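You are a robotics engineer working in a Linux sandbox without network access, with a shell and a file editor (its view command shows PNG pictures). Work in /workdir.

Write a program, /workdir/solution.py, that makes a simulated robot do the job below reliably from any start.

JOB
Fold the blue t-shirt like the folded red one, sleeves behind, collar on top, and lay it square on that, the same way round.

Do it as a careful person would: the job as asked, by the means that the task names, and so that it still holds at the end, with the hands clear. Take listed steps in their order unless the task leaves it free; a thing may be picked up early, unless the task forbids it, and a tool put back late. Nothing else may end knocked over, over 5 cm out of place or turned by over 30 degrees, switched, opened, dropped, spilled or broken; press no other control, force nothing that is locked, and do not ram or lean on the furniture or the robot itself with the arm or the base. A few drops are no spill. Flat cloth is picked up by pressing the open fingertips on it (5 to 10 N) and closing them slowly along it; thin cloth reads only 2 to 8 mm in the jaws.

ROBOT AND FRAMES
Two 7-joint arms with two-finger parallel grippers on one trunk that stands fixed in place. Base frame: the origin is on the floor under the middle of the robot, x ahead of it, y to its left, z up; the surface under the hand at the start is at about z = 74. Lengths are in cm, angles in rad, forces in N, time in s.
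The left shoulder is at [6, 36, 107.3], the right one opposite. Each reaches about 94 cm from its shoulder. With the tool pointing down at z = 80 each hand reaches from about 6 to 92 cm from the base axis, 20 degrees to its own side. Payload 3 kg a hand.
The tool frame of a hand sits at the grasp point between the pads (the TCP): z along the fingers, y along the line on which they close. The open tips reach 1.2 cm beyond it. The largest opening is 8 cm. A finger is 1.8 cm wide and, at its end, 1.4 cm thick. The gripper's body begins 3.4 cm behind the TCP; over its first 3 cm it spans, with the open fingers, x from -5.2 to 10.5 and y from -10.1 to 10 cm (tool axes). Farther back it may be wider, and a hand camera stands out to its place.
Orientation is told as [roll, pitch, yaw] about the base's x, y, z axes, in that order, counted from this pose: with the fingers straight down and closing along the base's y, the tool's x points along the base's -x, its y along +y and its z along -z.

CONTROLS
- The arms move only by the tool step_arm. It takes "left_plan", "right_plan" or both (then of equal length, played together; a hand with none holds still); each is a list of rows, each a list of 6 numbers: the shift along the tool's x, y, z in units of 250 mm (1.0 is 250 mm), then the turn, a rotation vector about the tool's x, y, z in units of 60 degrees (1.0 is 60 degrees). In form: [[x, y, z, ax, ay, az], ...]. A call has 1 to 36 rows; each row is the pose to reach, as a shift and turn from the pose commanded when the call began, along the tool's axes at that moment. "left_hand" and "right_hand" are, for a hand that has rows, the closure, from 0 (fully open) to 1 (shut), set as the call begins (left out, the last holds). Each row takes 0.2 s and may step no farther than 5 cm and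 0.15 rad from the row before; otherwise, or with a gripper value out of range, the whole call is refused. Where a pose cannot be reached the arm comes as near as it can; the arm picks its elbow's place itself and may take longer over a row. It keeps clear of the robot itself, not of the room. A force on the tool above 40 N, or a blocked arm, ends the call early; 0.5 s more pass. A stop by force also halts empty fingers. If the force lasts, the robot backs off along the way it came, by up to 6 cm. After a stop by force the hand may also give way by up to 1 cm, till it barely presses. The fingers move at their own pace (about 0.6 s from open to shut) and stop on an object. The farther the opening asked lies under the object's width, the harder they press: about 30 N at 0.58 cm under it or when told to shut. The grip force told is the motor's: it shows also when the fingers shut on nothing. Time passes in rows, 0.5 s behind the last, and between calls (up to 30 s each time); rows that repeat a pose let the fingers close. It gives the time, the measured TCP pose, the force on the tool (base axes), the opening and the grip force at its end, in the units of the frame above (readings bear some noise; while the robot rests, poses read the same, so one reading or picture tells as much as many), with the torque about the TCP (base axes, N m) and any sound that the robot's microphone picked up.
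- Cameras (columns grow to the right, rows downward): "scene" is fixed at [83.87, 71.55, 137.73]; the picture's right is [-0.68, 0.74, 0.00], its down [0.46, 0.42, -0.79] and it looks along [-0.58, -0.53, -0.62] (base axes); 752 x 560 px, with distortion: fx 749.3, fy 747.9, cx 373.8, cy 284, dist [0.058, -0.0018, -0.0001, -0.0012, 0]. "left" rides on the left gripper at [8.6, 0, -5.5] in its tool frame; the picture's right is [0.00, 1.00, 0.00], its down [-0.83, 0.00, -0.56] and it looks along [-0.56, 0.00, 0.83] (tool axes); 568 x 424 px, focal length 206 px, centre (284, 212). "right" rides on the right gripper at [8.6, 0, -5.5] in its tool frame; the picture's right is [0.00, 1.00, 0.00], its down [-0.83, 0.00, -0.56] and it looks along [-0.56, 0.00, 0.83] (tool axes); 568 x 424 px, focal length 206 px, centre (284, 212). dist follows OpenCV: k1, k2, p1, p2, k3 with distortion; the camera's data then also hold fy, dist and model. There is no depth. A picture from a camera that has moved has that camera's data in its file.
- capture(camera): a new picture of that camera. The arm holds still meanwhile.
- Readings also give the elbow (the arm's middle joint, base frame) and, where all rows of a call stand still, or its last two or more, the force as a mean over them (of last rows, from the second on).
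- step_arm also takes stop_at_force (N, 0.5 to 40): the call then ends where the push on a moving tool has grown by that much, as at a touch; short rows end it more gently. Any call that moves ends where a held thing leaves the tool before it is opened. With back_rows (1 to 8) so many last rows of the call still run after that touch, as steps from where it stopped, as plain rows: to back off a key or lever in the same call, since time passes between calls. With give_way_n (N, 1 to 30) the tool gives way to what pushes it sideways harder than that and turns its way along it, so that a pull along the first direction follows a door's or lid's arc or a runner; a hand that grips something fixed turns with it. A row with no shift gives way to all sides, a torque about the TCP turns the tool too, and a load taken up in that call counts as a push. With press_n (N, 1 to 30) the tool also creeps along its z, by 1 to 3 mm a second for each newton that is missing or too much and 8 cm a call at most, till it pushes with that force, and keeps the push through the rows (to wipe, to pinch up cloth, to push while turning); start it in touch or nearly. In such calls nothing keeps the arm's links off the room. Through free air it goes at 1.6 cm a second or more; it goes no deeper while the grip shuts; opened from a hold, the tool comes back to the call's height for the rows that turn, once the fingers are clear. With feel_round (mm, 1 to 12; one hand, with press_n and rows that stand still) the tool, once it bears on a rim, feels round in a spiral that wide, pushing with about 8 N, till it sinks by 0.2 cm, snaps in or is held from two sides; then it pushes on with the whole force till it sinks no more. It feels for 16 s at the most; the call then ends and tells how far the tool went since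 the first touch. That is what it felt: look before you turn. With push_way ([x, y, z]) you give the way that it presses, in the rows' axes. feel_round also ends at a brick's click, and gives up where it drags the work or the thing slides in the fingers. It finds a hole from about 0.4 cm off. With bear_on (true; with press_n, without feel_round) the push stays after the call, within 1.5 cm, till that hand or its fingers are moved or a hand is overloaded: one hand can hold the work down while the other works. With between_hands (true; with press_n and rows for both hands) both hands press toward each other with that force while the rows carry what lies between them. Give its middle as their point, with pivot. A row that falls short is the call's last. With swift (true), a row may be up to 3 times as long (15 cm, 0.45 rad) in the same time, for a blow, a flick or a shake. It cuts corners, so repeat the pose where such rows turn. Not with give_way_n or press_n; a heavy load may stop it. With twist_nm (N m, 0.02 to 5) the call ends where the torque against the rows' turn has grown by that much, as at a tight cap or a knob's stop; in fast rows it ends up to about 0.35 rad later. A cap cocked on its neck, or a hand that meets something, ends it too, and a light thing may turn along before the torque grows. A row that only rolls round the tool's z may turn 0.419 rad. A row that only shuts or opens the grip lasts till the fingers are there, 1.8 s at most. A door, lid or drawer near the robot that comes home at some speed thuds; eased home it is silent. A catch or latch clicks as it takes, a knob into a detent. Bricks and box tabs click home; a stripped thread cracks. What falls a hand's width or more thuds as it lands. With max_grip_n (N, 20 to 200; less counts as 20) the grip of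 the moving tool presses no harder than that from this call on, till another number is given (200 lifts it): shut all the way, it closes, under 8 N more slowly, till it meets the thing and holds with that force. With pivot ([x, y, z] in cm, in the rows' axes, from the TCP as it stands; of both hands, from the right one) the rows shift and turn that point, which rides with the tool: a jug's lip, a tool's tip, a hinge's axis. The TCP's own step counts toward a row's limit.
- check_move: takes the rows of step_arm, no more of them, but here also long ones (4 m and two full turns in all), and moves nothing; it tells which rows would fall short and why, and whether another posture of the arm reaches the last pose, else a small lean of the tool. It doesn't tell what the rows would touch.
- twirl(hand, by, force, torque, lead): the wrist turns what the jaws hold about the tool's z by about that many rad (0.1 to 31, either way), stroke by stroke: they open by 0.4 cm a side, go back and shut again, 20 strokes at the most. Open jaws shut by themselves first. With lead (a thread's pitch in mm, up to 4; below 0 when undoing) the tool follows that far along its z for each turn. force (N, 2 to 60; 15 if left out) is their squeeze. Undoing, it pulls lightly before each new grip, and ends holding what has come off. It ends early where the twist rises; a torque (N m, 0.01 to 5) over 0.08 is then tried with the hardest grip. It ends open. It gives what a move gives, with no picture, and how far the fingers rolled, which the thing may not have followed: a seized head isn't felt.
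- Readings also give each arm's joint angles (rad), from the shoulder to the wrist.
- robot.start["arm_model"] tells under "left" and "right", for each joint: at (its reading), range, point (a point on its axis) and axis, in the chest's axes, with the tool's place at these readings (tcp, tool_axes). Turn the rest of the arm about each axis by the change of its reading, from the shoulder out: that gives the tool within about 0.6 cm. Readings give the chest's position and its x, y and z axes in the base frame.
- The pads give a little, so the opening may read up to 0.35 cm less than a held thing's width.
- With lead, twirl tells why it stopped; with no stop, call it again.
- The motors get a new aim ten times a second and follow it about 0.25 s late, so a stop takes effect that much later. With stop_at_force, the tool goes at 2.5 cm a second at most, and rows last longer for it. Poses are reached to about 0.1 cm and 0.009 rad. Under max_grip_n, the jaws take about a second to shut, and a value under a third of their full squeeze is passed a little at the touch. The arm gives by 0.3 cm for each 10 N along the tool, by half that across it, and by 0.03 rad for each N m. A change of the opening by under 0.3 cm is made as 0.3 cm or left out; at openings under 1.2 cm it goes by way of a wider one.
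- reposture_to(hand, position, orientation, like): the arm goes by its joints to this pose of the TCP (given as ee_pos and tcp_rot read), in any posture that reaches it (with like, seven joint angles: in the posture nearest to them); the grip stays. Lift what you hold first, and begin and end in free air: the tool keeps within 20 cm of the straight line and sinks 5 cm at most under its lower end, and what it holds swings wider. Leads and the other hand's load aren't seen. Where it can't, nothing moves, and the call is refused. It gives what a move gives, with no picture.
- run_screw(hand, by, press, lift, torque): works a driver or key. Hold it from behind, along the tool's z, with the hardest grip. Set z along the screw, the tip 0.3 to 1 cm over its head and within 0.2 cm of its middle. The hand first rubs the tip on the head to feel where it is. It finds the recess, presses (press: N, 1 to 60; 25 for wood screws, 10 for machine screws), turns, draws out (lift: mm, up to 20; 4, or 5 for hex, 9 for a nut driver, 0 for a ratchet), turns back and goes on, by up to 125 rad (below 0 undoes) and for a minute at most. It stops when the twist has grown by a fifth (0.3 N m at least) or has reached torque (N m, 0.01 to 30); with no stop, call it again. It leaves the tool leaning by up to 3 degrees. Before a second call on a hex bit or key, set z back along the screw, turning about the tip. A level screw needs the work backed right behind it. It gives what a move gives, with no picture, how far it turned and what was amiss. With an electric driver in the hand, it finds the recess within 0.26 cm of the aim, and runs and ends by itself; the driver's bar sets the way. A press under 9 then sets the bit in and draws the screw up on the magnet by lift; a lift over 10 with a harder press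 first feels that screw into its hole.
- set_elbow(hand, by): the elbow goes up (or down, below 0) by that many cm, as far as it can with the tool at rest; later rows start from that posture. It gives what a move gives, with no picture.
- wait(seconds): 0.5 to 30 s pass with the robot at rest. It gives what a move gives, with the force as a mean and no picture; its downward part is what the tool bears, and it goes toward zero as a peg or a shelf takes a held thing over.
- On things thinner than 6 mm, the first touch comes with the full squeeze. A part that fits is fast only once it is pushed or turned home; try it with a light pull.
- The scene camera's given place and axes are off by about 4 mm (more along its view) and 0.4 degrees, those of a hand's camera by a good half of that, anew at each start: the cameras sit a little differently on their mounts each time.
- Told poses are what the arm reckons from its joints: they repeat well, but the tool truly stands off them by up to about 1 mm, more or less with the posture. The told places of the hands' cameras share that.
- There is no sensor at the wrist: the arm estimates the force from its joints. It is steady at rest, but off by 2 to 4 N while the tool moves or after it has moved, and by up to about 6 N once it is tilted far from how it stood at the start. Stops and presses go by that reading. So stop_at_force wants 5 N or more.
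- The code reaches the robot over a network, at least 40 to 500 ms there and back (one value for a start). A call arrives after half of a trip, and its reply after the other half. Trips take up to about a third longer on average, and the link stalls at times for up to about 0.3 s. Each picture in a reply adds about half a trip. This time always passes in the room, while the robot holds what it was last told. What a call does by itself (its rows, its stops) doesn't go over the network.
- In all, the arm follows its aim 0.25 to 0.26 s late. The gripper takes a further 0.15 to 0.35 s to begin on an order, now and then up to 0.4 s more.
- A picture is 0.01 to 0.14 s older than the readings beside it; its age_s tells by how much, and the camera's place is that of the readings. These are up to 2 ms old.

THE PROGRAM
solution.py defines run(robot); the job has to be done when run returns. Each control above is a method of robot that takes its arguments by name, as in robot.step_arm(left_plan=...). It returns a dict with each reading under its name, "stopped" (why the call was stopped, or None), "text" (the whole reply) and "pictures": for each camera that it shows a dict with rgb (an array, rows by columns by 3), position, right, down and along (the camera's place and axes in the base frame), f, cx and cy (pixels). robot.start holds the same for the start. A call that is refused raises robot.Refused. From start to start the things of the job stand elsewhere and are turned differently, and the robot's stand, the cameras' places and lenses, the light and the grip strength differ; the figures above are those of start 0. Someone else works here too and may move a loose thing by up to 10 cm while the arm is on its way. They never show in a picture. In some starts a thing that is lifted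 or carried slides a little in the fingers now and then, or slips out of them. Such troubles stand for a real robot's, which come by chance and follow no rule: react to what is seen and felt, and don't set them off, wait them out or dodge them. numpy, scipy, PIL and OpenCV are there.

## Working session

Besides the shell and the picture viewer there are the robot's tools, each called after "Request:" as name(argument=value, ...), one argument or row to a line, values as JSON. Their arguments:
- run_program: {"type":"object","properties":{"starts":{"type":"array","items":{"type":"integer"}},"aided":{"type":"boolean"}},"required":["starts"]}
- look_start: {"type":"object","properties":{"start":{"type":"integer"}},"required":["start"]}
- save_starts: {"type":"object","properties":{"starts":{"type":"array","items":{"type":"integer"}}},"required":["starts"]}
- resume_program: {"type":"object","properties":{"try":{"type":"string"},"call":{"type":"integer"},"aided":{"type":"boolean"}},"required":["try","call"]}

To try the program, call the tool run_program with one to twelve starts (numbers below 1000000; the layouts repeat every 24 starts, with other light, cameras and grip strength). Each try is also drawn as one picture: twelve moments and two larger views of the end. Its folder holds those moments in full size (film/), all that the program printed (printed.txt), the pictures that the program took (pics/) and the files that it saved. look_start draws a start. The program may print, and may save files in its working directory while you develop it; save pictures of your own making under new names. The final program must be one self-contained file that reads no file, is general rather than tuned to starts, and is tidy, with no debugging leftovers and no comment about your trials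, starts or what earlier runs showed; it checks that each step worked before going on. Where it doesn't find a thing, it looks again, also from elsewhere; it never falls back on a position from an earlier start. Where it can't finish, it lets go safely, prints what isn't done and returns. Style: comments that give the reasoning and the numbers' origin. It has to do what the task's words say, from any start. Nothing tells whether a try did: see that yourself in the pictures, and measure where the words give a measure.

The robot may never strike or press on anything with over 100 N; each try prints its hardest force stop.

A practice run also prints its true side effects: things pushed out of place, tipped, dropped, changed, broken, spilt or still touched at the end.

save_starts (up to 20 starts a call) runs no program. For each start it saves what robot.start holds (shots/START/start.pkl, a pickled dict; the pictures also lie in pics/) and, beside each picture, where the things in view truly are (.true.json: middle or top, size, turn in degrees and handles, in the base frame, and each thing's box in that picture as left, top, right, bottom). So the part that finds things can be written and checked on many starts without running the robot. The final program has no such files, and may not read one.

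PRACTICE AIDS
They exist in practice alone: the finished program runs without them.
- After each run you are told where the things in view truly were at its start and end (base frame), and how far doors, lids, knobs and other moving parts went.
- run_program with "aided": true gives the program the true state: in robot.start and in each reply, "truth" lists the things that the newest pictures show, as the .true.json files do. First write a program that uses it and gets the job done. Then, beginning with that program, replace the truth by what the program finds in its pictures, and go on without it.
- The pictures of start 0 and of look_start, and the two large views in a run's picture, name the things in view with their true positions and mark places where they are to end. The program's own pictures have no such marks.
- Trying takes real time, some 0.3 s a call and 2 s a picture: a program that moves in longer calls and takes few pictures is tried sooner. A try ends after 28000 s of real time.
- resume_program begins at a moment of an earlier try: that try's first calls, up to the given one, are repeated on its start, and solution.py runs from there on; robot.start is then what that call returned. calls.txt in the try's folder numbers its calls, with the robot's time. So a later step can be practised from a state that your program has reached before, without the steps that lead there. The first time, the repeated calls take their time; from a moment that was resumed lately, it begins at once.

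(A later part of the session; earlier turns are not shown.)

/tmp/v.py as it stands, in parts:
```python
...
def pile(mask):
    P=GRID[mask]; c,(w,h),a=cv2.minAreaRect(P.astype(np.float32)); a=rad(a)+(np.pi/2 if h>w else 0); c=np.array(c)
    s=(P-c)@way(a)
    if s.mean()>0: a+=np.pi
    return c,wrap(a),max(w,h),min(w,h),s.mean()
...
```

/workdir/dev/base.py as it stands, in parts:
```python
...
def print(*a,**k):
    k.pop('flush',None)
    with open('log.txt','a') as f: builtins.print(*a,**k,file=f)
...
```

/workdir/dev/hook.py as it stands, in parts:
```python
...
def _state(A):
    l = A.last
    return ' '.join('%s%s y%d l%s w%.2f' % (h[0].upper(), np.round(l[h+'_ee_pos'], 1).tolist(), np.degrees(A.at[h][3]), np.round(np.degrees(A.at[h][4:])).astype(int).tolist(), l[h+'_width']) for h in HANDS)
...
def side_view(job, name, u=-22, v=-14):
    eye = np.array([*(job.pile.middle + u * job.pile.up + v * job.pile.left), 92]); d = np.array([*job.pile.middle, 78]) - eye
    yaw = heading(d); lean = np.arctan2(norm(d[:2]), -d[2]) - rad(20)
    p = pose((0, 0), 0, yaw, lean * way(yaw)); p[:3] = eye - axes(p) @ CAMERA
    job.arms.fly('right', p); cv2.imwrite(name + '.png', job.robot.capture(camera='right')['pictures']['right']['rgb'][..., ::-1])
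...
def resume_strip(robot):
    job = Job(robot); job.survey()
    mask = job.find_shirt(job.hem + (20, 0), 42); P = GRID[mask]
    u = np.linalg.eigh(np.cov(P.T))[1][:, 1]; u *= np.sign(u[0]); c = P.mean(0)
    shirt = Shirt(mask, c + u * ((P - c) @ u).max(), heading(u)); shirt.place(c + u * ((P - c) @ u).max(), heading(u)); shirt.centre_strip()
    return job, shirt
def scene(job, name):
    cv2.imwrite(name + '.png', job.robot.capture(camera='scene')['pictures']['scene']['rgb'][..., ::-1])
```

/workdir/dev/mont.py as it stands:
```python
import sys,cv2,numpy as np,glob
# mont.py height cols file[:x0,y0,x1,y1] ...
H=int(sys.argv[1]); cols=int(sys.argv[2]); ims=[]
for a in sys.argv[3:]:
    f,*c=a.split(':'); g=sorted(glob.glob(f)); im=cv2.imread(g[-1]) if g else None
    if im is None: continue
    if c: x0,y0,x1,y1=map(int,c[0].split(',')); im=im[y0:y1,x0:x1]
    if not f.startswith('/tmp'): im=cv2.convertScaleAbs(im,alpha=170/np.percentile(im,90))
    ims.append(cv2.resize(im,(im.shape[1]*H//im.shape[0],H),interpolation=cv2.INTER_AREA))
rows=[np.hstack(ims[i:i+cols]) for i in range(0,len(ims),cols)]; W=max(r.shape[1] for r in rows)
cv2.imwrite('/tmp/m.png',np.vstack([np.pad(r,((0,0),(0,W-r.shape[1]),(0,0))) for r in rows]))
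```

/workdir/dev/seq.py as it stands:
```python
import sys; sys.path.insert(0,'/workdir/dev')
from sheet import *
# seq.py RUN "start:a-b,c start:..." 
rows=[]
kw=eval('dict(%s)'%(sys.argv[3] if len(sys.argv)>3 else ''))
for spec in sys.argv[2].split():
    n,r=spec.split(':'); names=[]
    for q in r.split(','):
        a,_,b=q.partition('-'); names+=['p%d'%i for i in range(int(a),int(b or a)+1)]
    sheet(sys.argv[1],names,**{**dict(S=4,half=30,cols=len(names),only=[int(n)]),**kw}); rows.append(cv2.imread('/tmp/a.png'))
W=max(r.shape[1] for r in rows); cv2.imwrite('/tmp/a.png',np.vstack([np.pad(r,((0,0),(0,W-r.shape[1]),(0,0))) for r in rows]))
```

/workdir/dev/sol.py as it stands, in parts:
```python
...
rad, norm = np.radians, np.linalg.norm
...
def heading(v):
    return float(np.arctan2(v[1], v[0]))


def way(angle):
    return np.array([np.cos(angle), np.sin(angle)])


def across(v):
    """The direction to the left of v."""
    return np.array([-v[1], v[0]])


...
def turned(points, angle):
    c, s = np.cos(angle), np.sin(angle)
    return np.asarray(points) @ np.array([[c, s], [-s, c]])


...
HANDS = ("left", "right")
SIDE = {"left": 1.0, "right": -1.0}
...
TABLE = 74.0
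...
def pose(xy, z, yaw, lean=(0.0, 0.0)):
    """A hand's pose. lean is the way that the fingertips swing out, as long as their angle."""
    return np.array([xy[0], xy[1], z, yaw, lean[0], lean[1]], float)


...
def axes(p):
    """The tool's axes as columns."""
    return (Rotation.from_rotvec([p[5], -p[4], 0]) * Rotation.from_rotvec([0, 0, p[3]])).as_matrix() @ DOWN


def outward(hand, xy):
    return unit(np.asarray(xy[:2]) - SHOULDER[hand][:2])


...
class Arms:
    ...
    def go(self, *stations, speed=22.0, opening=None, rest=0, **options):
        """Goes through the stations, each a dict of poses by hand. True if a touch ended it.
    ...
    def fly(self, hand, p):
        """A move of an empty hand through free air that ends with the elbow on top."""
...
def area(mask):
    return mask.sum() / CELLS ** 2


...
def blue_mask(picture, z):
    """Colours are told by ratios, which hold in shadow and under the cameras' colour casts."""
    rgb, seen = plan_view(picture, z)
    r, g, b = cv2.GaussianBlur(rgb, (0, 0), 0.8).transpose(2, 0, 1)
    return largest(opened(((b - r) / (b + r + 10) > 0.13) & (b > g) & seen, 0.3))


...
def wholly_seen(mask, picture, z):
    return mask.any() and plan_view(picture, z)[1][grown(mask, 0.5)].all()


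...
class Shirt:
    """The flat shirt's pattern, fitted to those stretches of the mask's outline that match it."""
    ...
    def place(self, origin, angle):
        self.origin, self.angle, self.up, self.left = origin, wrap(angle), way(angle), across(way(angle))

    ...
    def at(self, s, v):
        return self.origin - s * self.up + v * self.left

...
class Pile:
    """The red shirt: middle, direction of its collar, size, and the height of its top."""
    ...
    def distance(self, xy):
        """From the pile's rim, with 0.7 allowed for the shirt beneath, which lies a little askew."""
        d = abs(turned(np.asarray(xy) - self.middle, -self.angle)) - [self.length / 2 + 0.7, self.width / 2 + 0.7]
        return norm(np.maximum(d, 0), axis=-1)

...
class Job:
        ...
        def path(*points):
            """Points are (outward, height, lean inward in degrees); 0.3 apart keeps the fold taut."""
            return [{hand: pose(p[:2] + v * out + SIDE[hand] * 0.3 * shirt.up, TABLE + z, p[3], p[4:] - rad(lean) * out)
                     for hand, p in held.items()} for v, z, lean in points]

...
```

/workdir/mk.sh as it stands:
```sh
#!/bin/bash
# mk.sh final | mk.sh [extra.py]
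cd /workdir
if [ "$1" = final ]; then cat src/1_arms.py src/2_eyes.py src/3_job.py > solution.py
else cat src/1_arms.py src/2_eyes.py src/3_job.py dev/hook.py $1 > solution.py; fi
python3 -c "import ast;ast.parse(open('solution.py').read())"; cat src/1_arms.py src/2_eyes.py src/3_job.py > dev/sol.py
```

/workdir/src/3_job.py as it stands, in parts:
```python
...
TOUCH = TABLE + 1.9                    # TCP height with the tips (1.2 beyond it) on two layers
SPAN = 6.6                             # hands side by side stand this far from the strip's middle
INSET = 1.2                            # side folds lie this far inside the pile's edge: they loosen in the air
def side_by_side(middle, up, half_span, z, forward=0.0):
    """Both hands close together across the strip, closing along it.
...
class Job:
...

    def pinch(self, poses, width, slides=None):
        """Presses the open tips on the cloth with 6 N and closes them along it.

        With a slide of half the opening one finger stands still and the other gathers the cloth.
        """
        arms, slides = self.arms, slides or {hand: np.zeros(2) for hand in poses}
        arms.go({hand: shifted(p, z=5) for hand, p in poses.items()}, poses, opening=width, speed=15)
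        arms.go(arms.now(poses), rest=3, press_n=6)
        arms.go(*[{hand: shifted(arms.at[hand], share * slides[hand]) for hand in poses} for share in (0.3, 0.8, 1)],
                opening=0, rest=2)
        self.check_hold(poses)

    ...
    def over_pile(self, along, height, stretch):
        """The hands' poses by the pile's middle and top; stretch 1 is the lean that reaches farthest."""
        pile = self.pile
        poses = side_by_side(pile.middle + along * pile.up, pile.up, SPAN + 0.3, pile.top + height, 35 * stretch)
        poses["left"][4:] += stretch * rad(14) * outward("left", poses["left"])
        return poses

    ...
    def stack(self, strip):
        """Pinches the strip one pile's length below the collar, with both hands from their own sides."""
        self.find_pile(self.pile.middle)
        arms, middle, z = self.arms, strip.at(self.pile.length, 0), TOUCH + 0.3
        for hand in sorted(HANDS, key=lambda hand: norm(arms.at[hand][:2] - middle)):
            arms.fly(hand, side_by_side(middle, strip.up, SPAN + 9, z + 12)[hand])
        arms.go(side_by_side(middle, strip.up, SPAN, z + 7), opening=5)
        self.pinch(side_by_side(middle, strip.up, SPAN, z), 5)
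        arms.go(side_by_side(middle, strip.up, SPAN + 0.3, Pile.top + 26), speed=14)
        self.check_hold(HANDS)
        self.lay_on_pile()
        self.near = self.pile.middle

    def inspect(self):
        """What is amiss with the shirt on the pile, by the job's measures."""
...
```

```bash
cd /workdir; cat dev/vis.py dev/devtools.py dev/x9.py; python3 dev/sheet.py 041 end "cols=4,S=12,half=17,z=79.2,only=[2,7,19,23]"; cp /tmp/a.png /tmp/b.png; python3 - <<'E'
import pickle
p=pickle.load(open('/workdir/runs/041_start7/end.pkl','rb'))
for t in p['truth']: print(t)
E
```

```text
import numpy as np, cv2
def project(p, P):
    P=np.asarray(P,float); d=P-np.asarray(p['position'])
    x=d@np.asarray(p['right']); y=d@np.asarray(p['down']); z=d@np.asarray(p['along'])
    zz=np.where(z>1e-3,z,1e-3)
    x=x/zz;y=y/zz
    if 'dist' in p:
        k1,k2,p1,p2,k3=p['dist']; r2=np.minimum(x*x+y*y,4)
        g=1+k1*r2+k2*r2**2+k3*r2**3
        x,y=x*g+2*p1*x*y+p2*(r2+2*x*x), y*g+p1*(r2+2*y*y)+2*p2*x*y
    u=p['f']*x+p['cx']; v=p.get('fy',p['f'])*y+p['cy']
    return np.stack([np.where(z>1e-3,u,-1e4),v],-1)
def ortho(p,z=74.,x0=10,x1=110,y0=-80,y1=90,s=5):
    # picture rows: x from far (top) to near; cols: y from left to right
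    xs=x1-(np.arange(int((x1-x0)*s))+.5)/s; ys=y1-(np.arange(int((y1-y0)*s))+.5)/s
    X,Y=np.meshgrid(xs,ys,indexing='ij')
    uv=project(p,np.stack([X,Y,np.full_like(X,z)],-1)).astype(np.float32)
    return cv2.remap(p['rgb'],uv[...,0],uv[...,1],cv2.INTER_CUBIC)
def grid(im,x0=10,x1=110,y0=-80,y1=90,s=5,step=10):
    im=im.copy()
    for x in range(int(np.ceil(x0/step))*step,int(x1)+1,step):
        r=int((x1-x)*s); cv2.line(im,(0,r),(12,r),(255,255,0),1); cv2.putText(im,str(x),(14,r+4),0,.4,(255,255,0),1)
        for y in range(int(np.ceil(y0/step))*step,int(y1)+1,step):
            cv2.circle(im,(int((y1-y)*s),r),1,(255,255,0),-1)
    for y in range(int(np.ceil(y0/step))*step,int(y1)+1,step):
        c=int((y1-y)*s); cv2.putText(im,str(y),(c-8,12),0,.4,(255,255,0),1)
    return im
import json,os,re,builtins,pickle,time,numpy as np
def startno(): return int(re.search(r'start(\d+)',os.getcwd()).group(1))
def layout(): return json.load(open('/workdir/dev/layouts.json'))[startno()%24]
def log(*a):
    with open('log.txt','a') as f: builtins.print(*[np.round(x,1).tolist() if isinstance(x,np.ndarray) else (round(float(x),2) if isinstance(x,(float,np.floating)) else x) for x in a],file=f)
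def info(A,tag):
    l=A.last
    log(tag,'t=%.1f'%l['clock'],*['%s p%s f%s w%.2f e%s'%(h[0].upper(),np.round(l[h+'_ee_pos'],1).tolist(),l[h+'_ft_force'],l[h+'_width'],np.round(l[h+'_elbow']).astype(int).tolist()) for h in('left','right')])
def blue(r):
    for t in (r.get('truth') or []):
        if t['name'].startswith('blue'): return t
def snap(robot,c,name):
    r=robot.capture(camera=c); p=r['pictures'][c]
    pickle.dump(dict(p,truth=r.get('truth')),open(f'{name}.pkl','wb'))
    return blue(r)
def heapframe(t):
    c=np.array(t['centre'][:2]); d=np.array(t['own_corners'][2])-t['own_corners'][3]; a=np.arctan2(d[1],d[0])-np.arctan2(12.7,-5.2)
    R=np.array([[np.cos(a),-np.sin(a)],[np.sin(a),np.cos(a)]])
    return (lambda x,y: c+R@[x,y]),a
@guarded
def run(robot):
    job = Job(robot); job.survey()
    job.stack(job.fold(job.spread())); job.inspect(); side_view(job,'w0')
    job.near=job.pile.middle; log(job.fetch(job.find_shirt(job.near))); job.find_shirt(job.hem+(19,0))
{'name': 'blue t-shirt', 'centre': [66.4, -39.1, 79.1], 'corners': [[55.1, -30.6, 79.7], [56.4, -46.6, 80.0], [76.4, -50.1, 76.6], [75.7, -26.7, 79.0]], 'top_z': 81.3, 'own_corners': [[72.5, -33.3, 79.3], [72.7, -47.0, 74.8], [76.7, -44.1, 78.2], [71.8, -41.3, 79.4]], 'lies_open': 0.33, 'neck': [78.0, -35.5, 77.2]}
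{'name': 'folded red t-shirt', 'centre': [65.9, -38.1, 77.1], 'size': [18.9, 22.9, 2.1], 'yaw': -88.0, 'tilt': 0, 'foot_top_z': [76.1, 78.2]}
{'name': 'folded cream t-shirt', 'centre': [66.9, -37.6, 75.0], 'size': [18.9, 22.9, 2.1], 'yaw': -90.0, 'tilt': 0, 'foot_top_z': [73.8, 76.2]}
```

View /tmp/b.png

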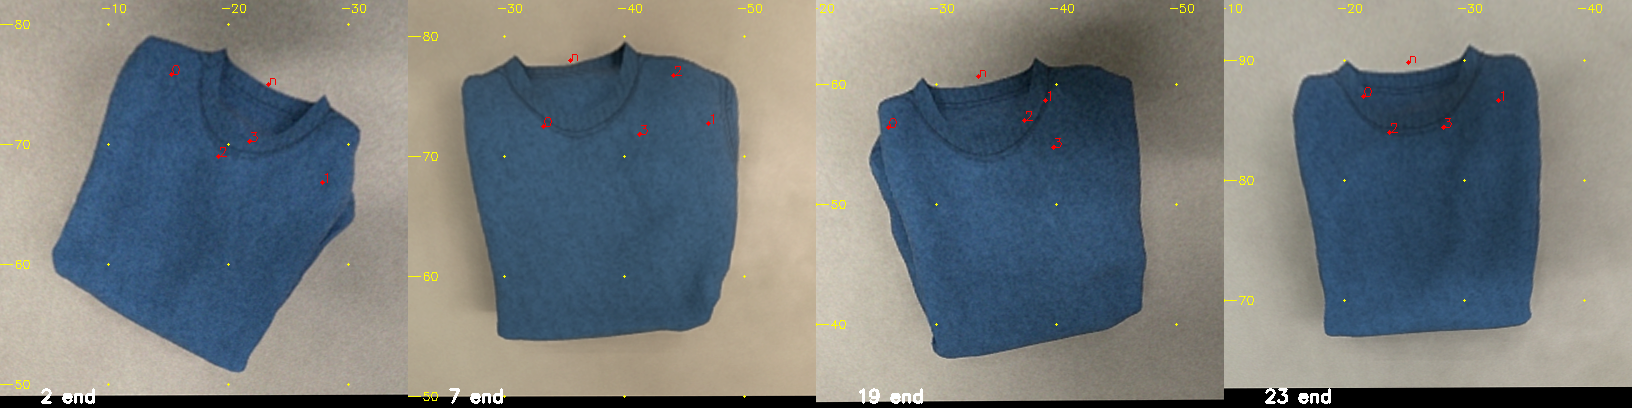

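```bash
cd /workdir; for s in 19 7 2; do grep -A3 -n "^stack" runs/041_start$s/log.txt | cut -c1-200 | head -5; done; cut -c1-150 runs/041_start19/calls.txt | sed -n '95,140p'; wc -l runs/040_start5/calls.txt; cut -c1-150 runs/040_start5/calls.txt | sed -n '66,100p'; grep -v "^p[0-9]" runs/040_start5/log.txt | cut -c1-220
```

```text
47:stack
48-p15 right t 238.8 top 77.1 own [[44.0, 20.5, 75.0], [44.0, 14.7, 74.2], [74.8, 21.8, 74.6], [76.8, 16.0, 74.6]] neck [85.8, 17.9, 74.2]
49-   pinch L[63.9, 23.8, 75.9] y-89 l[0, -22] w0.45 R[64.0, 11.0, 75.9] y90 l[0, 22] w0.40
50-lay_on_pile
61:stack
62-p18 right t 326.6 top 77.7 own [[45.4, 18.8, 74.4], [44.3, 15.6, 74.2], [77.0, 22.2, 74.1], [75.5, 18.4, 74.5]] neck [85.3, 19.0, 74.2]
63-   pinch L[62.3, 23.7, 75.9] y-87 l[1, -22] w0.72 R[62.8, 10.8, 76.1] y92 l[-1, 22] w0.36
64-lay_on_pile
42:stack
43-p13 right t 234.5 top 77.2 own [[38.4, 25.8, 74.4], [39.5, 20.8, 74.2], [71.1, 23.7, 74.1], [71.2, 20.4, 74.7]] neck [80.2, 20.8, 74.2]
44-   pinch L[58.2, 28.4, 75.9] y-91 l[-1, -22] w0.51 R[57.7, 15.6, 75.9] y88 l[1, 22] w0.51
45-lay_on_pile
95 199.6 s step_arm
96 202.3 s step_arm
97 205.3 s step_arm
98 207.8 s reposture_to
99 209.5 s reposture_to
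100 209.6 s capture
101 211.4 s reposture_to
102 214.5 s reposture_to
103 216.0 s step_arm
104 217.4 s step_arm
105 219.6 s step_arm
106 222.2 s step_arm
107 225.1 s step_arm
108 227.9 s step_arm
109 231.3 s reposture_to
110 233.3 s reposture_to
111 233.4 s capture
112 236.9 s reposture_to
113 238.8 s reposture_to
114 238.9 s capture
115 242.4 s reposture_to
116 245.0 s reposture_to
117 246.7 s step_arm
118 248.1 s step_arm
119 249.5 s step_arm
120 252.9 s step_arm
121 255.7 s step_arm
122 260.5 s step_arm
123 263.7 s step_arm
124 265.7 s step_arm
125 269.2 s step_arm
126 272.4 s reposture_to
127 277.2 s reposture_to
128 277.3 s capture
129 278.6 s reposture_to
130 278.8 s capture
131 281.7 s reposture_to
132 283.1 s step_arm
133 284.5 s step_arm
134 290.9 s step_arm
135 292.3 s step_arm
136 293.3 s step_arm
137 294.2 s reposture_to
138 296.2 s step_arm
139 297.6 s step_arm
140 300.2 s reposture_to
110 runs/040_start5/calls.txt
66 143.1 s capture
67 144.9 s reposture_to
68 148.8 s reposture_to
69 151.0 s step_arm
70 152.4 s step_arm
71 154.6 s step_arm
72 157.2 s step_arm
73 159.9 s step_arm
74 162.7 s step_arm
75 166.4 s reposture_to
76 168.3 s reposture_to
77 168.4 s capture
78 171.9 s reposture_to
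79 175.1 s reposture_to
80 175.1 s capture
81 178.6 s reposture_to
82 181.2 s reposture_to
83 182.3 s step_arm
84 183.7 s step_arm
85 185.1 s step_arm
86 191.4 s step_arm
87 194.2 s step_arm
88 199.2 s step_arm
89 200.8 s step_arm
90 202.4 s step_arm
91 205.2 s step_arm
92 208.1 s reposture_to
93 212.4 s reposture_to
94 212.5 s capture
95 216.2 s reposture_to
96 216.3 s capture
97 219.9 s reposture_to
98 220.0 s capture
99 223.0 s reposture_to
100 224.4 s step_arm
   survey 39.25 58.75 [73.8, -31.2] 3.18 22.43 18.64 hem [44.5, 17.0]
   fit [86.3, 16.0] -3.66 area 1362.12 stray 3.25 hem/col/sides/sh [1.0, 1.0, 1.0, 1.0, 0.7, 0.1]
   neckline 0.082
fold
   pinch L[79.0, 9.9, 75.5] y-3 l[0, 0] w0.31 R[49.2, 12.1, 75.7] y-3 l[15, -1] w0.37
   folded -1 8.12
   L [13.9, 18.6, 20.9, 18.3, 15.8, 15.8, 15.6, 15.4, 15.4, 15.5] R [8.1, 7.9, 8.0, 7.9, 8.1, 8.1, 8.1, 8.2, 8.5, 8.5] origin [86.0, 15.8] -4.25 end 42.82
   pinch L[79.6, 22.7, 75.5] y-4 l[0, 0] w0.37 R[49.9, 25.0, 75.7] y-4 l[15, -1] w0.36
   folded 1 8.12
   L [7.3, 8.2, 8.1, 8.3, 8.6, 8.8, 8.9, 9.3, 9.6, 9.9] R [7.7, 7.5, 7.4, 7.1, 6.9, 6.7, 6.6, 6.4, 6.5, 6.1] origin [85.7, 15.8] -1.52 end 42.78
   L [7.3, 8.0, 7.8, 7.5, 7.7, 7.8, 7.8, 8.0, 8.0, 8.1] R [7.8, 7.8, 7.8, 7.6, 7.7, 7.8, 7.8, 7.8, 8.1, 8.0] origin [85.7, 15.7] -4.27 end 43.08
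   tips [[0.1, 3.7], [-0.1, -4.5]]
stack
   pinch L[63.8, 23.7, 75.9] y-94 l[-1, -22] w0.65 R[62.9, 11.1, 75.9] y85 l[2, 22] w0.61
lay_on_pile
   neckline 0.110
RESULT [] u -11.16 12.31 v -10.27 10.41 w [16.6, 19.6, 20.6] fill 0.85 red 0.0
  truth corners [[-10.6, 8.0], [-9.4, -8.3], [10.3, -10.4], [9.7, 10.9]] own [[7.9, 5.3], [8.1, -4.7], [7.8, 1.5], [5.5, -3.3]] neck [[11.8, 2.3]] top 81.3
fetch
   pinch L[42.0, 36.0, 106.0] y0 l[0, 0] w5.00 R[75.2, -31.2, 80.8] y93 l[0, 0] w0.24
True
```

```bash
cd /workdir; grep -A3 "^stack" runs/041_start23/log.txt | cut -c1-200; cat > dev/x11.py <<'E'
@guarded
def run(robot):
    job, strip = resume_strip(robot); arms = job.arms
    middle = strip.at(22.6, 0)
    def sbs(m, span, z, apart=22):
        left = across(strip.up)
        return {hand: pose(m + SIDE[hand] * span * left, z, heading(strip.up) - SIDE[hand] * np.pi / 2, - SIDE[hand] * rad(apart) * left) for hand in HANDS}
    for hand in sorted(HANDS, key=lambda hand: norm(arms.at[hand][:2] - middle)):
        arms.fly(hand, sbs(middle, 15, 88)[hand])
    arms.go(sbs(middle, 6.6, 84), opening=5)
    for apart in (22, 12, 35):
      for span in (6, 5.5, 5, 4.5, 4, 3.5, 3):
        g = sbs(middle, span, 84, apart); plans = {}
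        for hand in HANDS:
            back = axes(arms.at[hand]).T; p = g[hand]
            plans[hand + '_plan'] = [[*map(float, back @ (p[:3] - arms.at[hand][:3]) / 25), *map(float, Rotation.from_matrix(back @ axes(p)).as_rotvec() / rad(60))]]
        try: log(apart, span, robot.check_move(**plans)['text'][:300].replace('\n', ' '))
        except Exception as e: log(apart, span, 'EXC', str(e)[:200])
    for span in (6, 5.5, 5, 4.5, 4):
        try: arms.go(sbs(middle, span, 84), speed=4)
        except Setback: pass
        log(span, _state(arms), arms.last['left_ft_force'], arms.last['right_ft_force'])
    scene(job, 'close')
E
./mk.sh dev/x11.py
```

```text
stack
p17 right t 293.5 top 77.1 own [[46.3, 18.6, 74.2], [48.5, 14.4, 74.2], [79.6, 20.6, 74.1], [79.8, 13.9, 74.5]] neck [88.6, 15.2, 74.2]
   pinch L[66.8, 22.2, 75.8] y-89 l[0, -22] w0.70 R[66.7, 9.4, 75.9] y90 l[0, 22] w0.62
lay_on_pile
```

Request:
resume_program(
  try="041_start19",
  call=111,
  aided=true,
)

```text
start 19: the program ran to its end; ended at 261 s after 39 calls; force stops 0; side effects: none; picture: runs/043_start19/film.png
truly, at the start (base frame, cm): blue t-shirt middle [60.0, -2.8, 76.8], its own corners (two of the hem, then the upper outer ends) [[56.2, -6.3, 74.2], [57.5, -0.3, 74.2], [53.5, 1.3, 75.0], [62.3, -9.3, 74.1]], the middle of its top edge [65.6, -0.1, 75.5], 20% lying open; folded red t-shirt middle [49.9, -36.1, 77.1], turned -79.0 degrees; folded cream t-shirt middle [51.0, -34.9, 75.0], turned -82.0 degrees
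truly, at the end (base frame, cm): blue t-shirt middle [66.1, 17.4, 74.9], its own corners (two of the hem, then the upper outer ends) [[44.0, 20.5, 75.0], [44.0, 14.7, 74.2], [74.8, 21.8, 74.6], [76.8, 16.0, 74.6]], the middle of its top edge [85.8, 17.9, 74.2], 49% lying open
```

```bash
cd /workdir; cut -c1-330 runs/043_start19/log.txt
```

```text
p1 left t 236.0 top 77.1 own [[44.0, 20.5, 75.0], [44.0, 14.7, 74.2], [74.8, 21.8, 74.6], [76.8, 16.0, 74.6]] neck [85.8, 17.9, 74.2]
p2 right t 241.1 top 77.1 own [[44.0, 20.5, 75.0], [44.0, 14.7, 74.2], [74.8, 21.8, 74.6], [76.8, 16.0, 74.6]] neck [85.8, 17.9, 74.2]
   survey 29.75 54.0 [49.8, -36.2] 11.31 22.59 18.76 hem [44.5, 17.0]
p3 left t 246.5 top 77.1 own [[44.0, 20.5, 75.0], [44.0, 14.7, 74.2], [74.8, 21.8, 74.6], [76.8, 16.0, 74.6]] neck [85.8, 17.9, 74.2]
   L [8.0, 8.1, 8.2, 8.2, 8.3, 8.3, 8.4, 8.5, 8.5, 8.6] R [8.2, 8.2, 8.1, 8.0, 8.5, 8.4, 8.4, 8.3, 8.5, 8.4] origin [86.5, 17.8] 0.83 end 43.42
   tips [[-0.1, 5.2], [0.1, -4.8]]
22 6 every row is in reach
22 5.5 every row is in reach
22 5 every row is in reach
22 4.5 every row is in reach
22 4 every row is in reach
22 3.5 every row is in reach
22 3 every row is in reach
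12 6 every row is in reach
12 5.5 every row is in reach
12 5 every row is in reach
12 4.5 every row is in reach
12 4 every row is in reach
12 3.5 every row is in reach
12 3 every row is in reach
35 6 every row is in reach
35 5.5 every row is in reach
35 5 every row is in reach
35 4.5 every row is in reach
35 4 every row is in reach
35 3.5 every row is in reach
35 3 every row is in reach
6 L[63.8, 23.4, 84.0] y-89 l[0, -22] w5.03 R[64.0, 11.4, 84.1] y90 l[0, 22] w5.05 [0.2, -0.4, -1.9] [1.3, -0.9, 1.9]
5.5 L[63.8, 23.0, 84.0] y-89 l[0, -22] w5.03 R[64.0, 11.9, 84.0] y90 l[0, 22] w5.05 [0.1, 0.1, -1.0] [-0.4, 1.0, 3.5]
5 L[63.8, 22.4, 84.0] y-89 l[0, -22] w5.03 R[63.9, 12.4, 84.0] y90 l[0, 22] w5.05 [0.1, 0.6, -1.6] [0.3, 0.3, 3.7]
4.5 L[63.9, 21.9, 84.0] y-89 l[0, -22] w5.03 R[63.9, 12.9, 84.0] y90 l[0, 22] w5.05 [1.3, 0.0, -1.6] [1.2, -1.2, 2.1]
4 L[63.8, 21.4, 84.0] y-89 l[0, -22] w5.03 R[63.9, 13.5, 84.0] y90 l[0, 22] w5.05 [1.4, -0.7, -1.4] [1.5, -2.9, 2.5]
```

View /workdir/runs/043_start19/close.png

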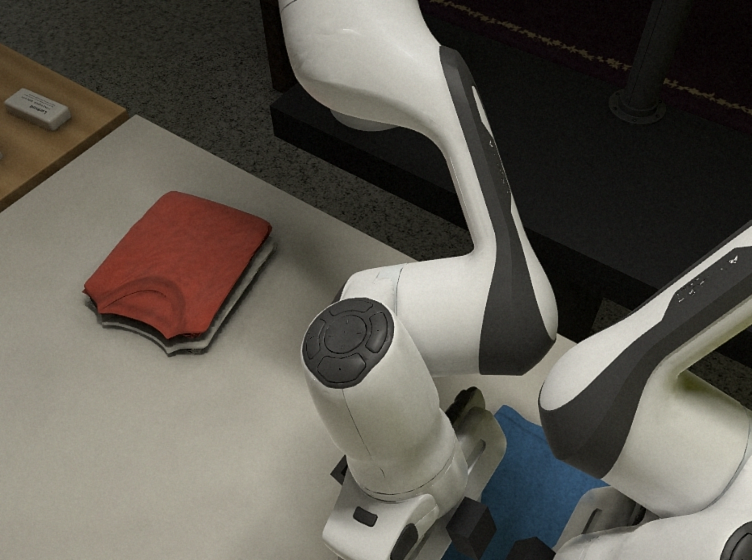

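```bash
cd /workdir; python3 - <<'E'
s=open('src/3_job.py').read()
s=s.replace("def pinch(self, poses, width, slides=None):","def pinch(self, poses, width, slides=None, press=6):").replace("rest=3, press_n=6)","rest=3, press_n=press)")
s=s.replace("self.pinch(side_by_side(middle, strip.up, SPAN, z), 5)","self.pinch(side_by_side(middle, strip.up, SPAN, z), 5, press=9)")
s=s.replace("SPAN = 6.6 ","SPAN = 4.3 ")
open('src/3_job.py','w').write(s)
E
cat > dev/x11.py <<'E'
def quick(robot, pile_xy, origin, angle):
    job = Job(robot); job.edge, job.wall, job.hem = 30, 54, np.array([44.5, 17]); 
    job.pile = Pile.__new__(Pile); p = job.pile; p.angle = rad(pile_xy[2]); p.up, p.left = way(p.angle), across(way(p.angle)); p.middle = np.array(pile_xy[:2]); p.length, p.width = 22.6, 18.8
    job.arms.ground = lambda xy: np.where(p.distance(xy) < 1, Pile.top, TABLE)
    strip = Shirt.__new__(Shirt); strip.place(np.array(origin), rad(angle))
    return job, strip
@guarded
def run(robot):
    job, strip = quick(robot, (49.8, -36.3, 11.3), (86.5, 17.8), 0.83)
    job.stack(strip); job.inspect(); side_view(job, 'w0', 25, -10)
E
./mk.sh dev/x11.py
```

```text
(no output)
```

Request:
resume_program(
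  try="041_start19",
  call=111,
  aided=true,
)

```text
start 19: the program ran to its end; ended at 286 s after 20 calls; force stops 0; side effects: none; picture: runs/044_start19/film.png
truly, at the start (base frame, cm): blue t-shirt middle [60.0, -2.8, 76.8], its own corners (two of the hem, then the upper outer ends) [[56.2, -6.3, 74.2], [57.5, -0.3, 74.2], [53.5, 1.3, 75.0], [62.3, -9.3, 74.1]], the middle of its top edge [65.6, -0.1, 75.5], 20% lying open; folded red t-shirt middle [49.9, -36.1, 77.1], turned -79.0 degrees; folded cream t-shirt middle [51.0, -34.9, 75.0], turned -82.0 degrees
truly, at the end (base frame, cm): blue t-shirt middle [49.1, -37.1, 79.7], its own corners (two of the hem, then the upper outer ends) [[56.4, -31.4, 78.7], [57.9, -37.3, 79.7], [54.0, -34.9, 79.7], [53.3, -40.2, 80.1]], the middle of its top edge [60.1, -35.2, 78.3], 27% lying open; folded red t-shirt middle [49.9, -36.1, 77.1], turned -79.0 degrees; folded cream t-shirt middle [51.0, -34.9, 75.0], turned -82.0 degrees; ink cartridge box middle [52.8, -77.0, 76.4], turned -6.0 degrees
```

```bash
cd /workdir; cut -c1-330 runs/044_start19/log.txt; python3 dev/sheet.py 044 end "cols=1,S=12,half=17,z=79.2"; python3 dev/mont.py 408 2 /tmp/a.png runs/044_start19/w0.png
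```

```text
stack
p1 right t 239.9 top 77.1 own [[44.0, 20.5, 75.0], [44.0, 14.7, 74.2], [74.8, 21.8, 74.6], [76.8, 16.0, 74.6]] neck [85.8, 17.9, 74.2]
   pinch L[64.0, 21.5, 75.9] y-89 l[0, -22] w0.70 R[64.0, 13.4, 76.0] y91 l[0, 22] w0.78
lay_on_pile
p2 right t 280.4 top 82.1 own [[56.4, -31.4, 78.7], [57.9, -37.3, 79.7], [54.0, -34.9, 79.7], [53.3, -40.2, 80.1]] neck [60.1, -35.2, 78.3]
   neckline 0.085
RESULT [] u -11.92 11.42 v -10.91 8.75 w [17.0, 18.9, 19.2] fill 0.87 red 0.0
  truth corners [[-9.7, 8.0], [-11.1, -8.1], [8.8, -10.2], [10.3, 7.5]] own [[7.3, 3.4], [7.6, -2.7], [4.3, 0.4], [2.6, -4.7]] neck [[10.2, -1.1]] top 82.1
```

View /tmp/m.png

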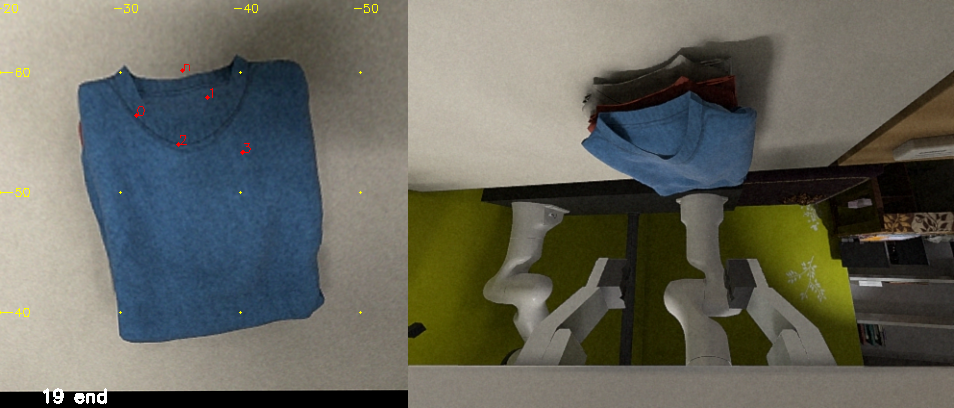

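```bash
cd /workdir; python3 - <<'E'
s=open('src/3_job.py').read()
s=s.replace('''        poses["left"][4:] += stretch * rad(14) * outward("left", poses["left"])
''','''        # The left hand needs a further lean for its reach; the right one mirrors it, or the cloth hangs askew.
        forward, aside = stretch * rad(14) * turned(outward("left", poses["left"]), -pile.angle)
        for hand in HANDS:
            poses[hand][4:] += forward * pile.up + SIDE[hand] * aside * pile.left
''')
open('src/3_job.py','w').write(s)
E
./mk.sh dev/x11.py
```

```text
(no output)
```

Request:
resume_program(
  try="041_start19",
  call=111,
  aided=true,
)

```text
start 19: the program ran to its end; ended at 286 s after 20 calls; force stops 0; side effects: none; picture: runs/045_start19/film.png
truly, at the start (base frame, cm): blue t-shirt middle [60.0, -2.8, 76.8], its own corners (two of the hem, then the upper outer ends) [[56.2, -6.3, 74.2], [57.5, -0.3, 74.2], [53.5, 1.3, 75.0], [62.3, -9.3, 74.1]], the middle of its top edge [65.6, -0.1, 75.5], 20% lying open; folded red t-shirt middle [49.9, -36.1, 77.1], turned -79.0 degrees; folded cream t-shirt middle [51.0, -34.9, 75.0], turned -82.0 degrees
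truly, at the end (base frame, cm): blue t-shirt middle [49.1, -36.6, 79.7], its own corners (two of the hem, then the upper outer ends) [[57.4, -30.7, 78.8], [57.1, -35.6, 79.4], [53.5, -33.9, 80.2], [53.0, -39.9, 79.9]], the middle of its top edge [60.0, -34.7, 78.3], 27% lying open; folded red t-shirt middle [49.9, -36.1, 77.1], turned -79.0 degrees; folded cream t-shirt middle [51.0, -34.9, 75.0], turned -82.0 degrees; ink cartridge box middle [52.8, -77.0, 76.4], turned -6.0 degrees
```

```bash
cd /workdir; cut -c1-330 runs/045_start19/log.txt; python3 dev/sheet.py 045 end "cols=1,S=12,half=17,z=79.2"; python3 dev/mont.py 408 2 /tmp/a.png runs/045_start19/w0.png
```

```text
stack
p1 right t 239.9 top 77.1 own [[44.0, 20.5, 75.0], [44.0, 14.7, 74.2], [74.8, 21.8, 74.6], [76.8, 16.0, 74.6]] neck [85.8, 17.9, 74.2]
   pinch L[64.0, 21.5, 75.9] y-89 l[1, -22] w0.70 R[64.0, 13.4, 76.0] y90 l[0, 22] w0.72
lay_on_pile
p2 right t 280.4 top 82.1 own [[57.4, -30.7, 78.8], [57.1, -35.6, 79.4], [53.5, -33.9, 80.2], [53.0, -39.9, 79.9]] neck [60.0, -34.7, 78.3]
   neckline 0.108
RESULT [] u -11.77 11.32 v -10.37 9.09 w [16.9, 18.8, 19.2] fill 0.88 red 0.0
  truth corners [[-10.1, 8.3], [-10.6, -8.1], [9.0, -10.0], [10.2, 8.0]] own [[8.4, 3.9], [7.2, -0.9], [4.0, 1.5], [2.3, -4.3]] neck [[10.2, -0.6]] top 82.1
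```

View /tmp/m.png

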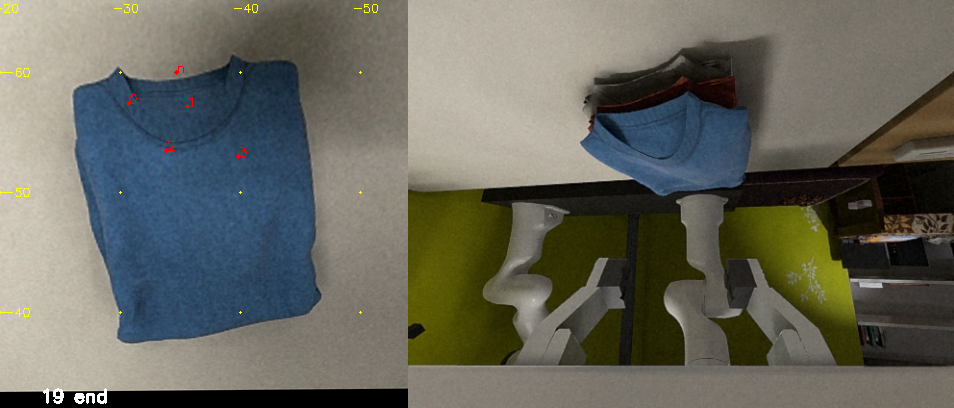

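```bash
cd /workdir; python3 dev/seq.py 041 "21:9-13,16-17 14:9-14,17 20:9-13,16-17 12:10-14,19-20 18:10-14,27" "S=4,half=30"
```

```text
(no output)
```

View /tmp/a.png

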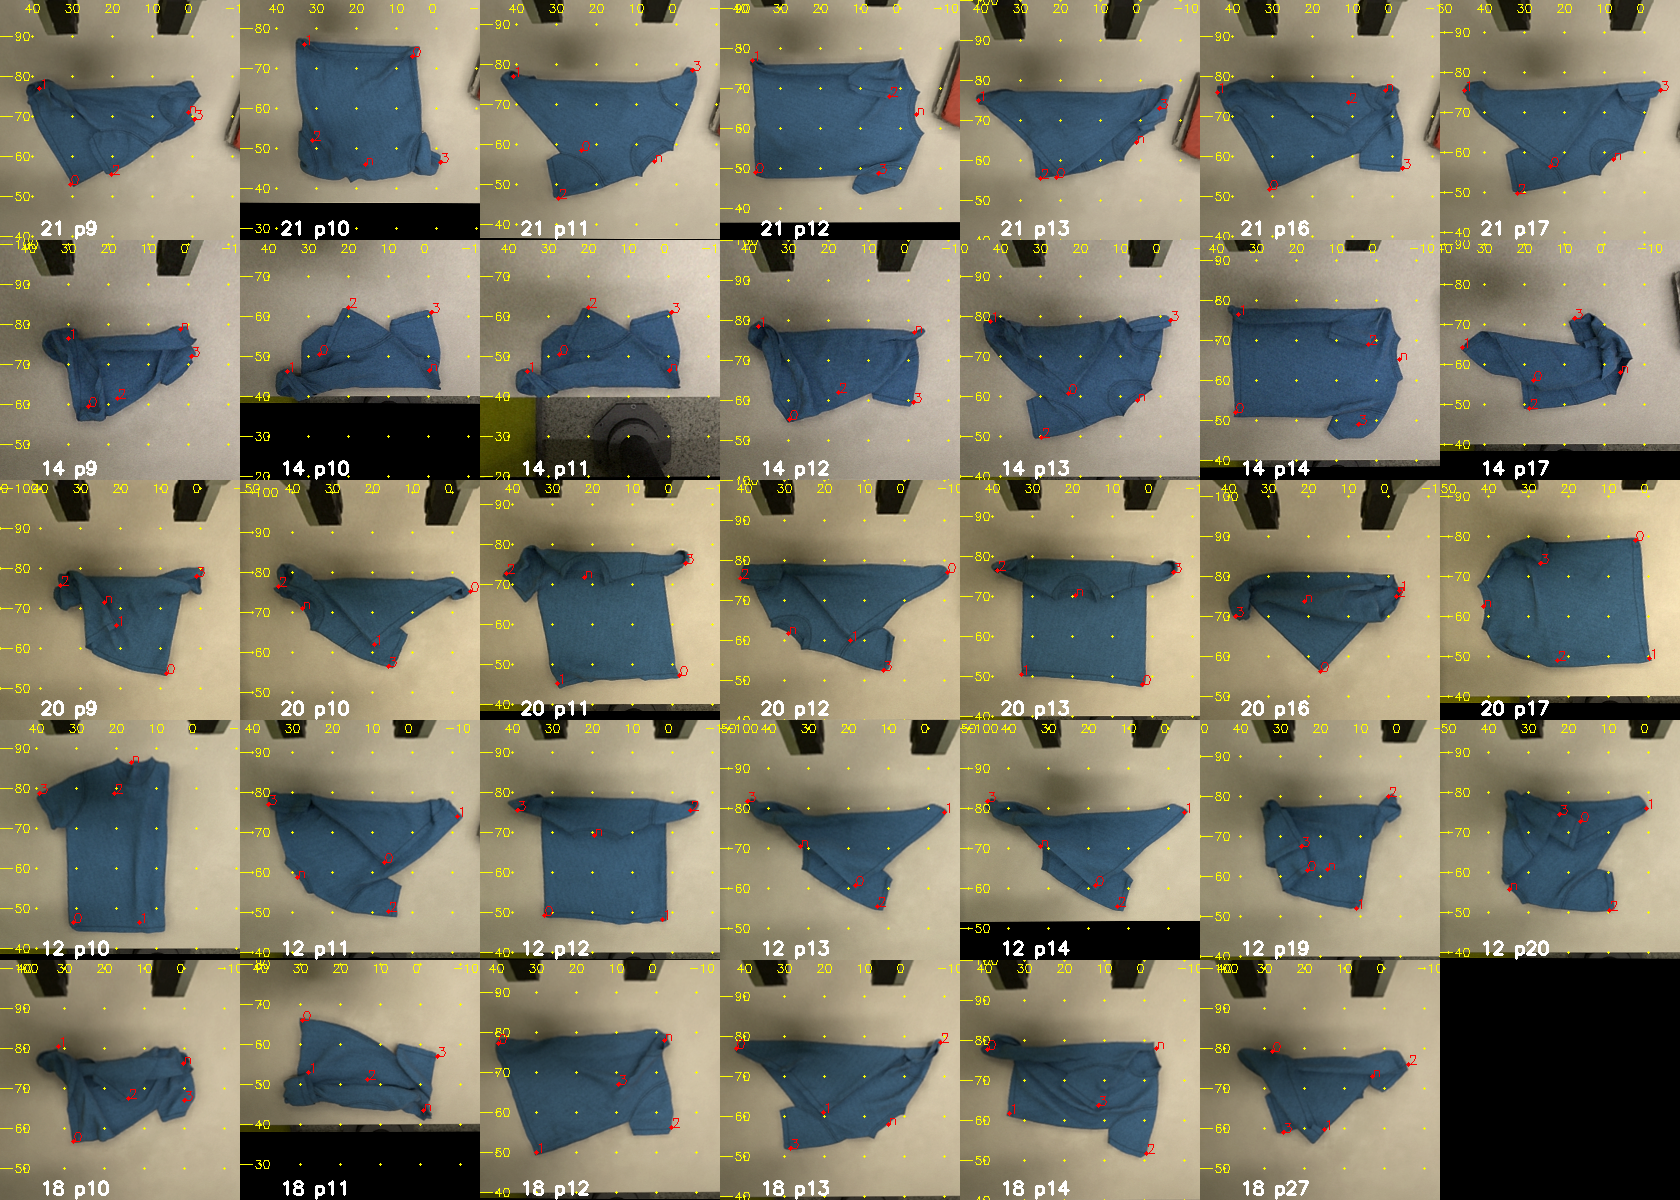

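```bash
cd /workdir; cat > dev/data.py <<'E'
import sys,glob,pickle,re; sys.path.insert(0,'/workdir/dev')
from sol import *
def load(pattern='/workdir/runs/0*/*.pkl'):
    out=[]; seen=set()
    for f in sorted(glob.glob(pattern), key=lambda f:(f.rsplit('/',1)[0],len(f),f)):
        try: p=pickle.load(open(f,'rb'))
        except Exception: continue
        if not isinstance(p,dict) or 'rgb' not in p or 'dist' in p or not p.get('truth'): continue
        t=[t for t in p['truth'] if t['name'].startswith('blue')]
        if not t or 'own_corners' not in t[0]: continue
        t=t[0]
        if t['centre'][2]>77.5 or t['top_z']>83: continue
        for k in('position','along','right','down'): p[k]=np.asarray(p[k],float)
        d=(p['position'][2]-74)
        if d<30: continue
        key=str(np.round(t['own_corners']))
        m=blue_mask(p,74.5)
        if area(m)<300 or not wholly_seen(m,p,74.5) or key in seen: continue
        seen.add(key); out.append((f[14:-4],p,t,m))
    return out
if __name__=='__main__':
    D=load(); pickle.dump(D,open('/tmp/D.pkl','wb')); print(len(D))
    import collections; print(collections.Counter(d[0][:3] for d in D))
E
python3 dev/data.py; python3 dev/seq.py 041 "21:9,10,12 20:11,13,17" "S=9,half=28"
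```

```text
274
Counter({'041': 106, '010': 49, '008': 25, '007': 19, '029': 12, '006': 11, '009': 10, '018': 9, '028': 7, '011': 5, '012': 5, '013': 5, '024': 4, '040': 3, '019': 2, '025': 2})
```

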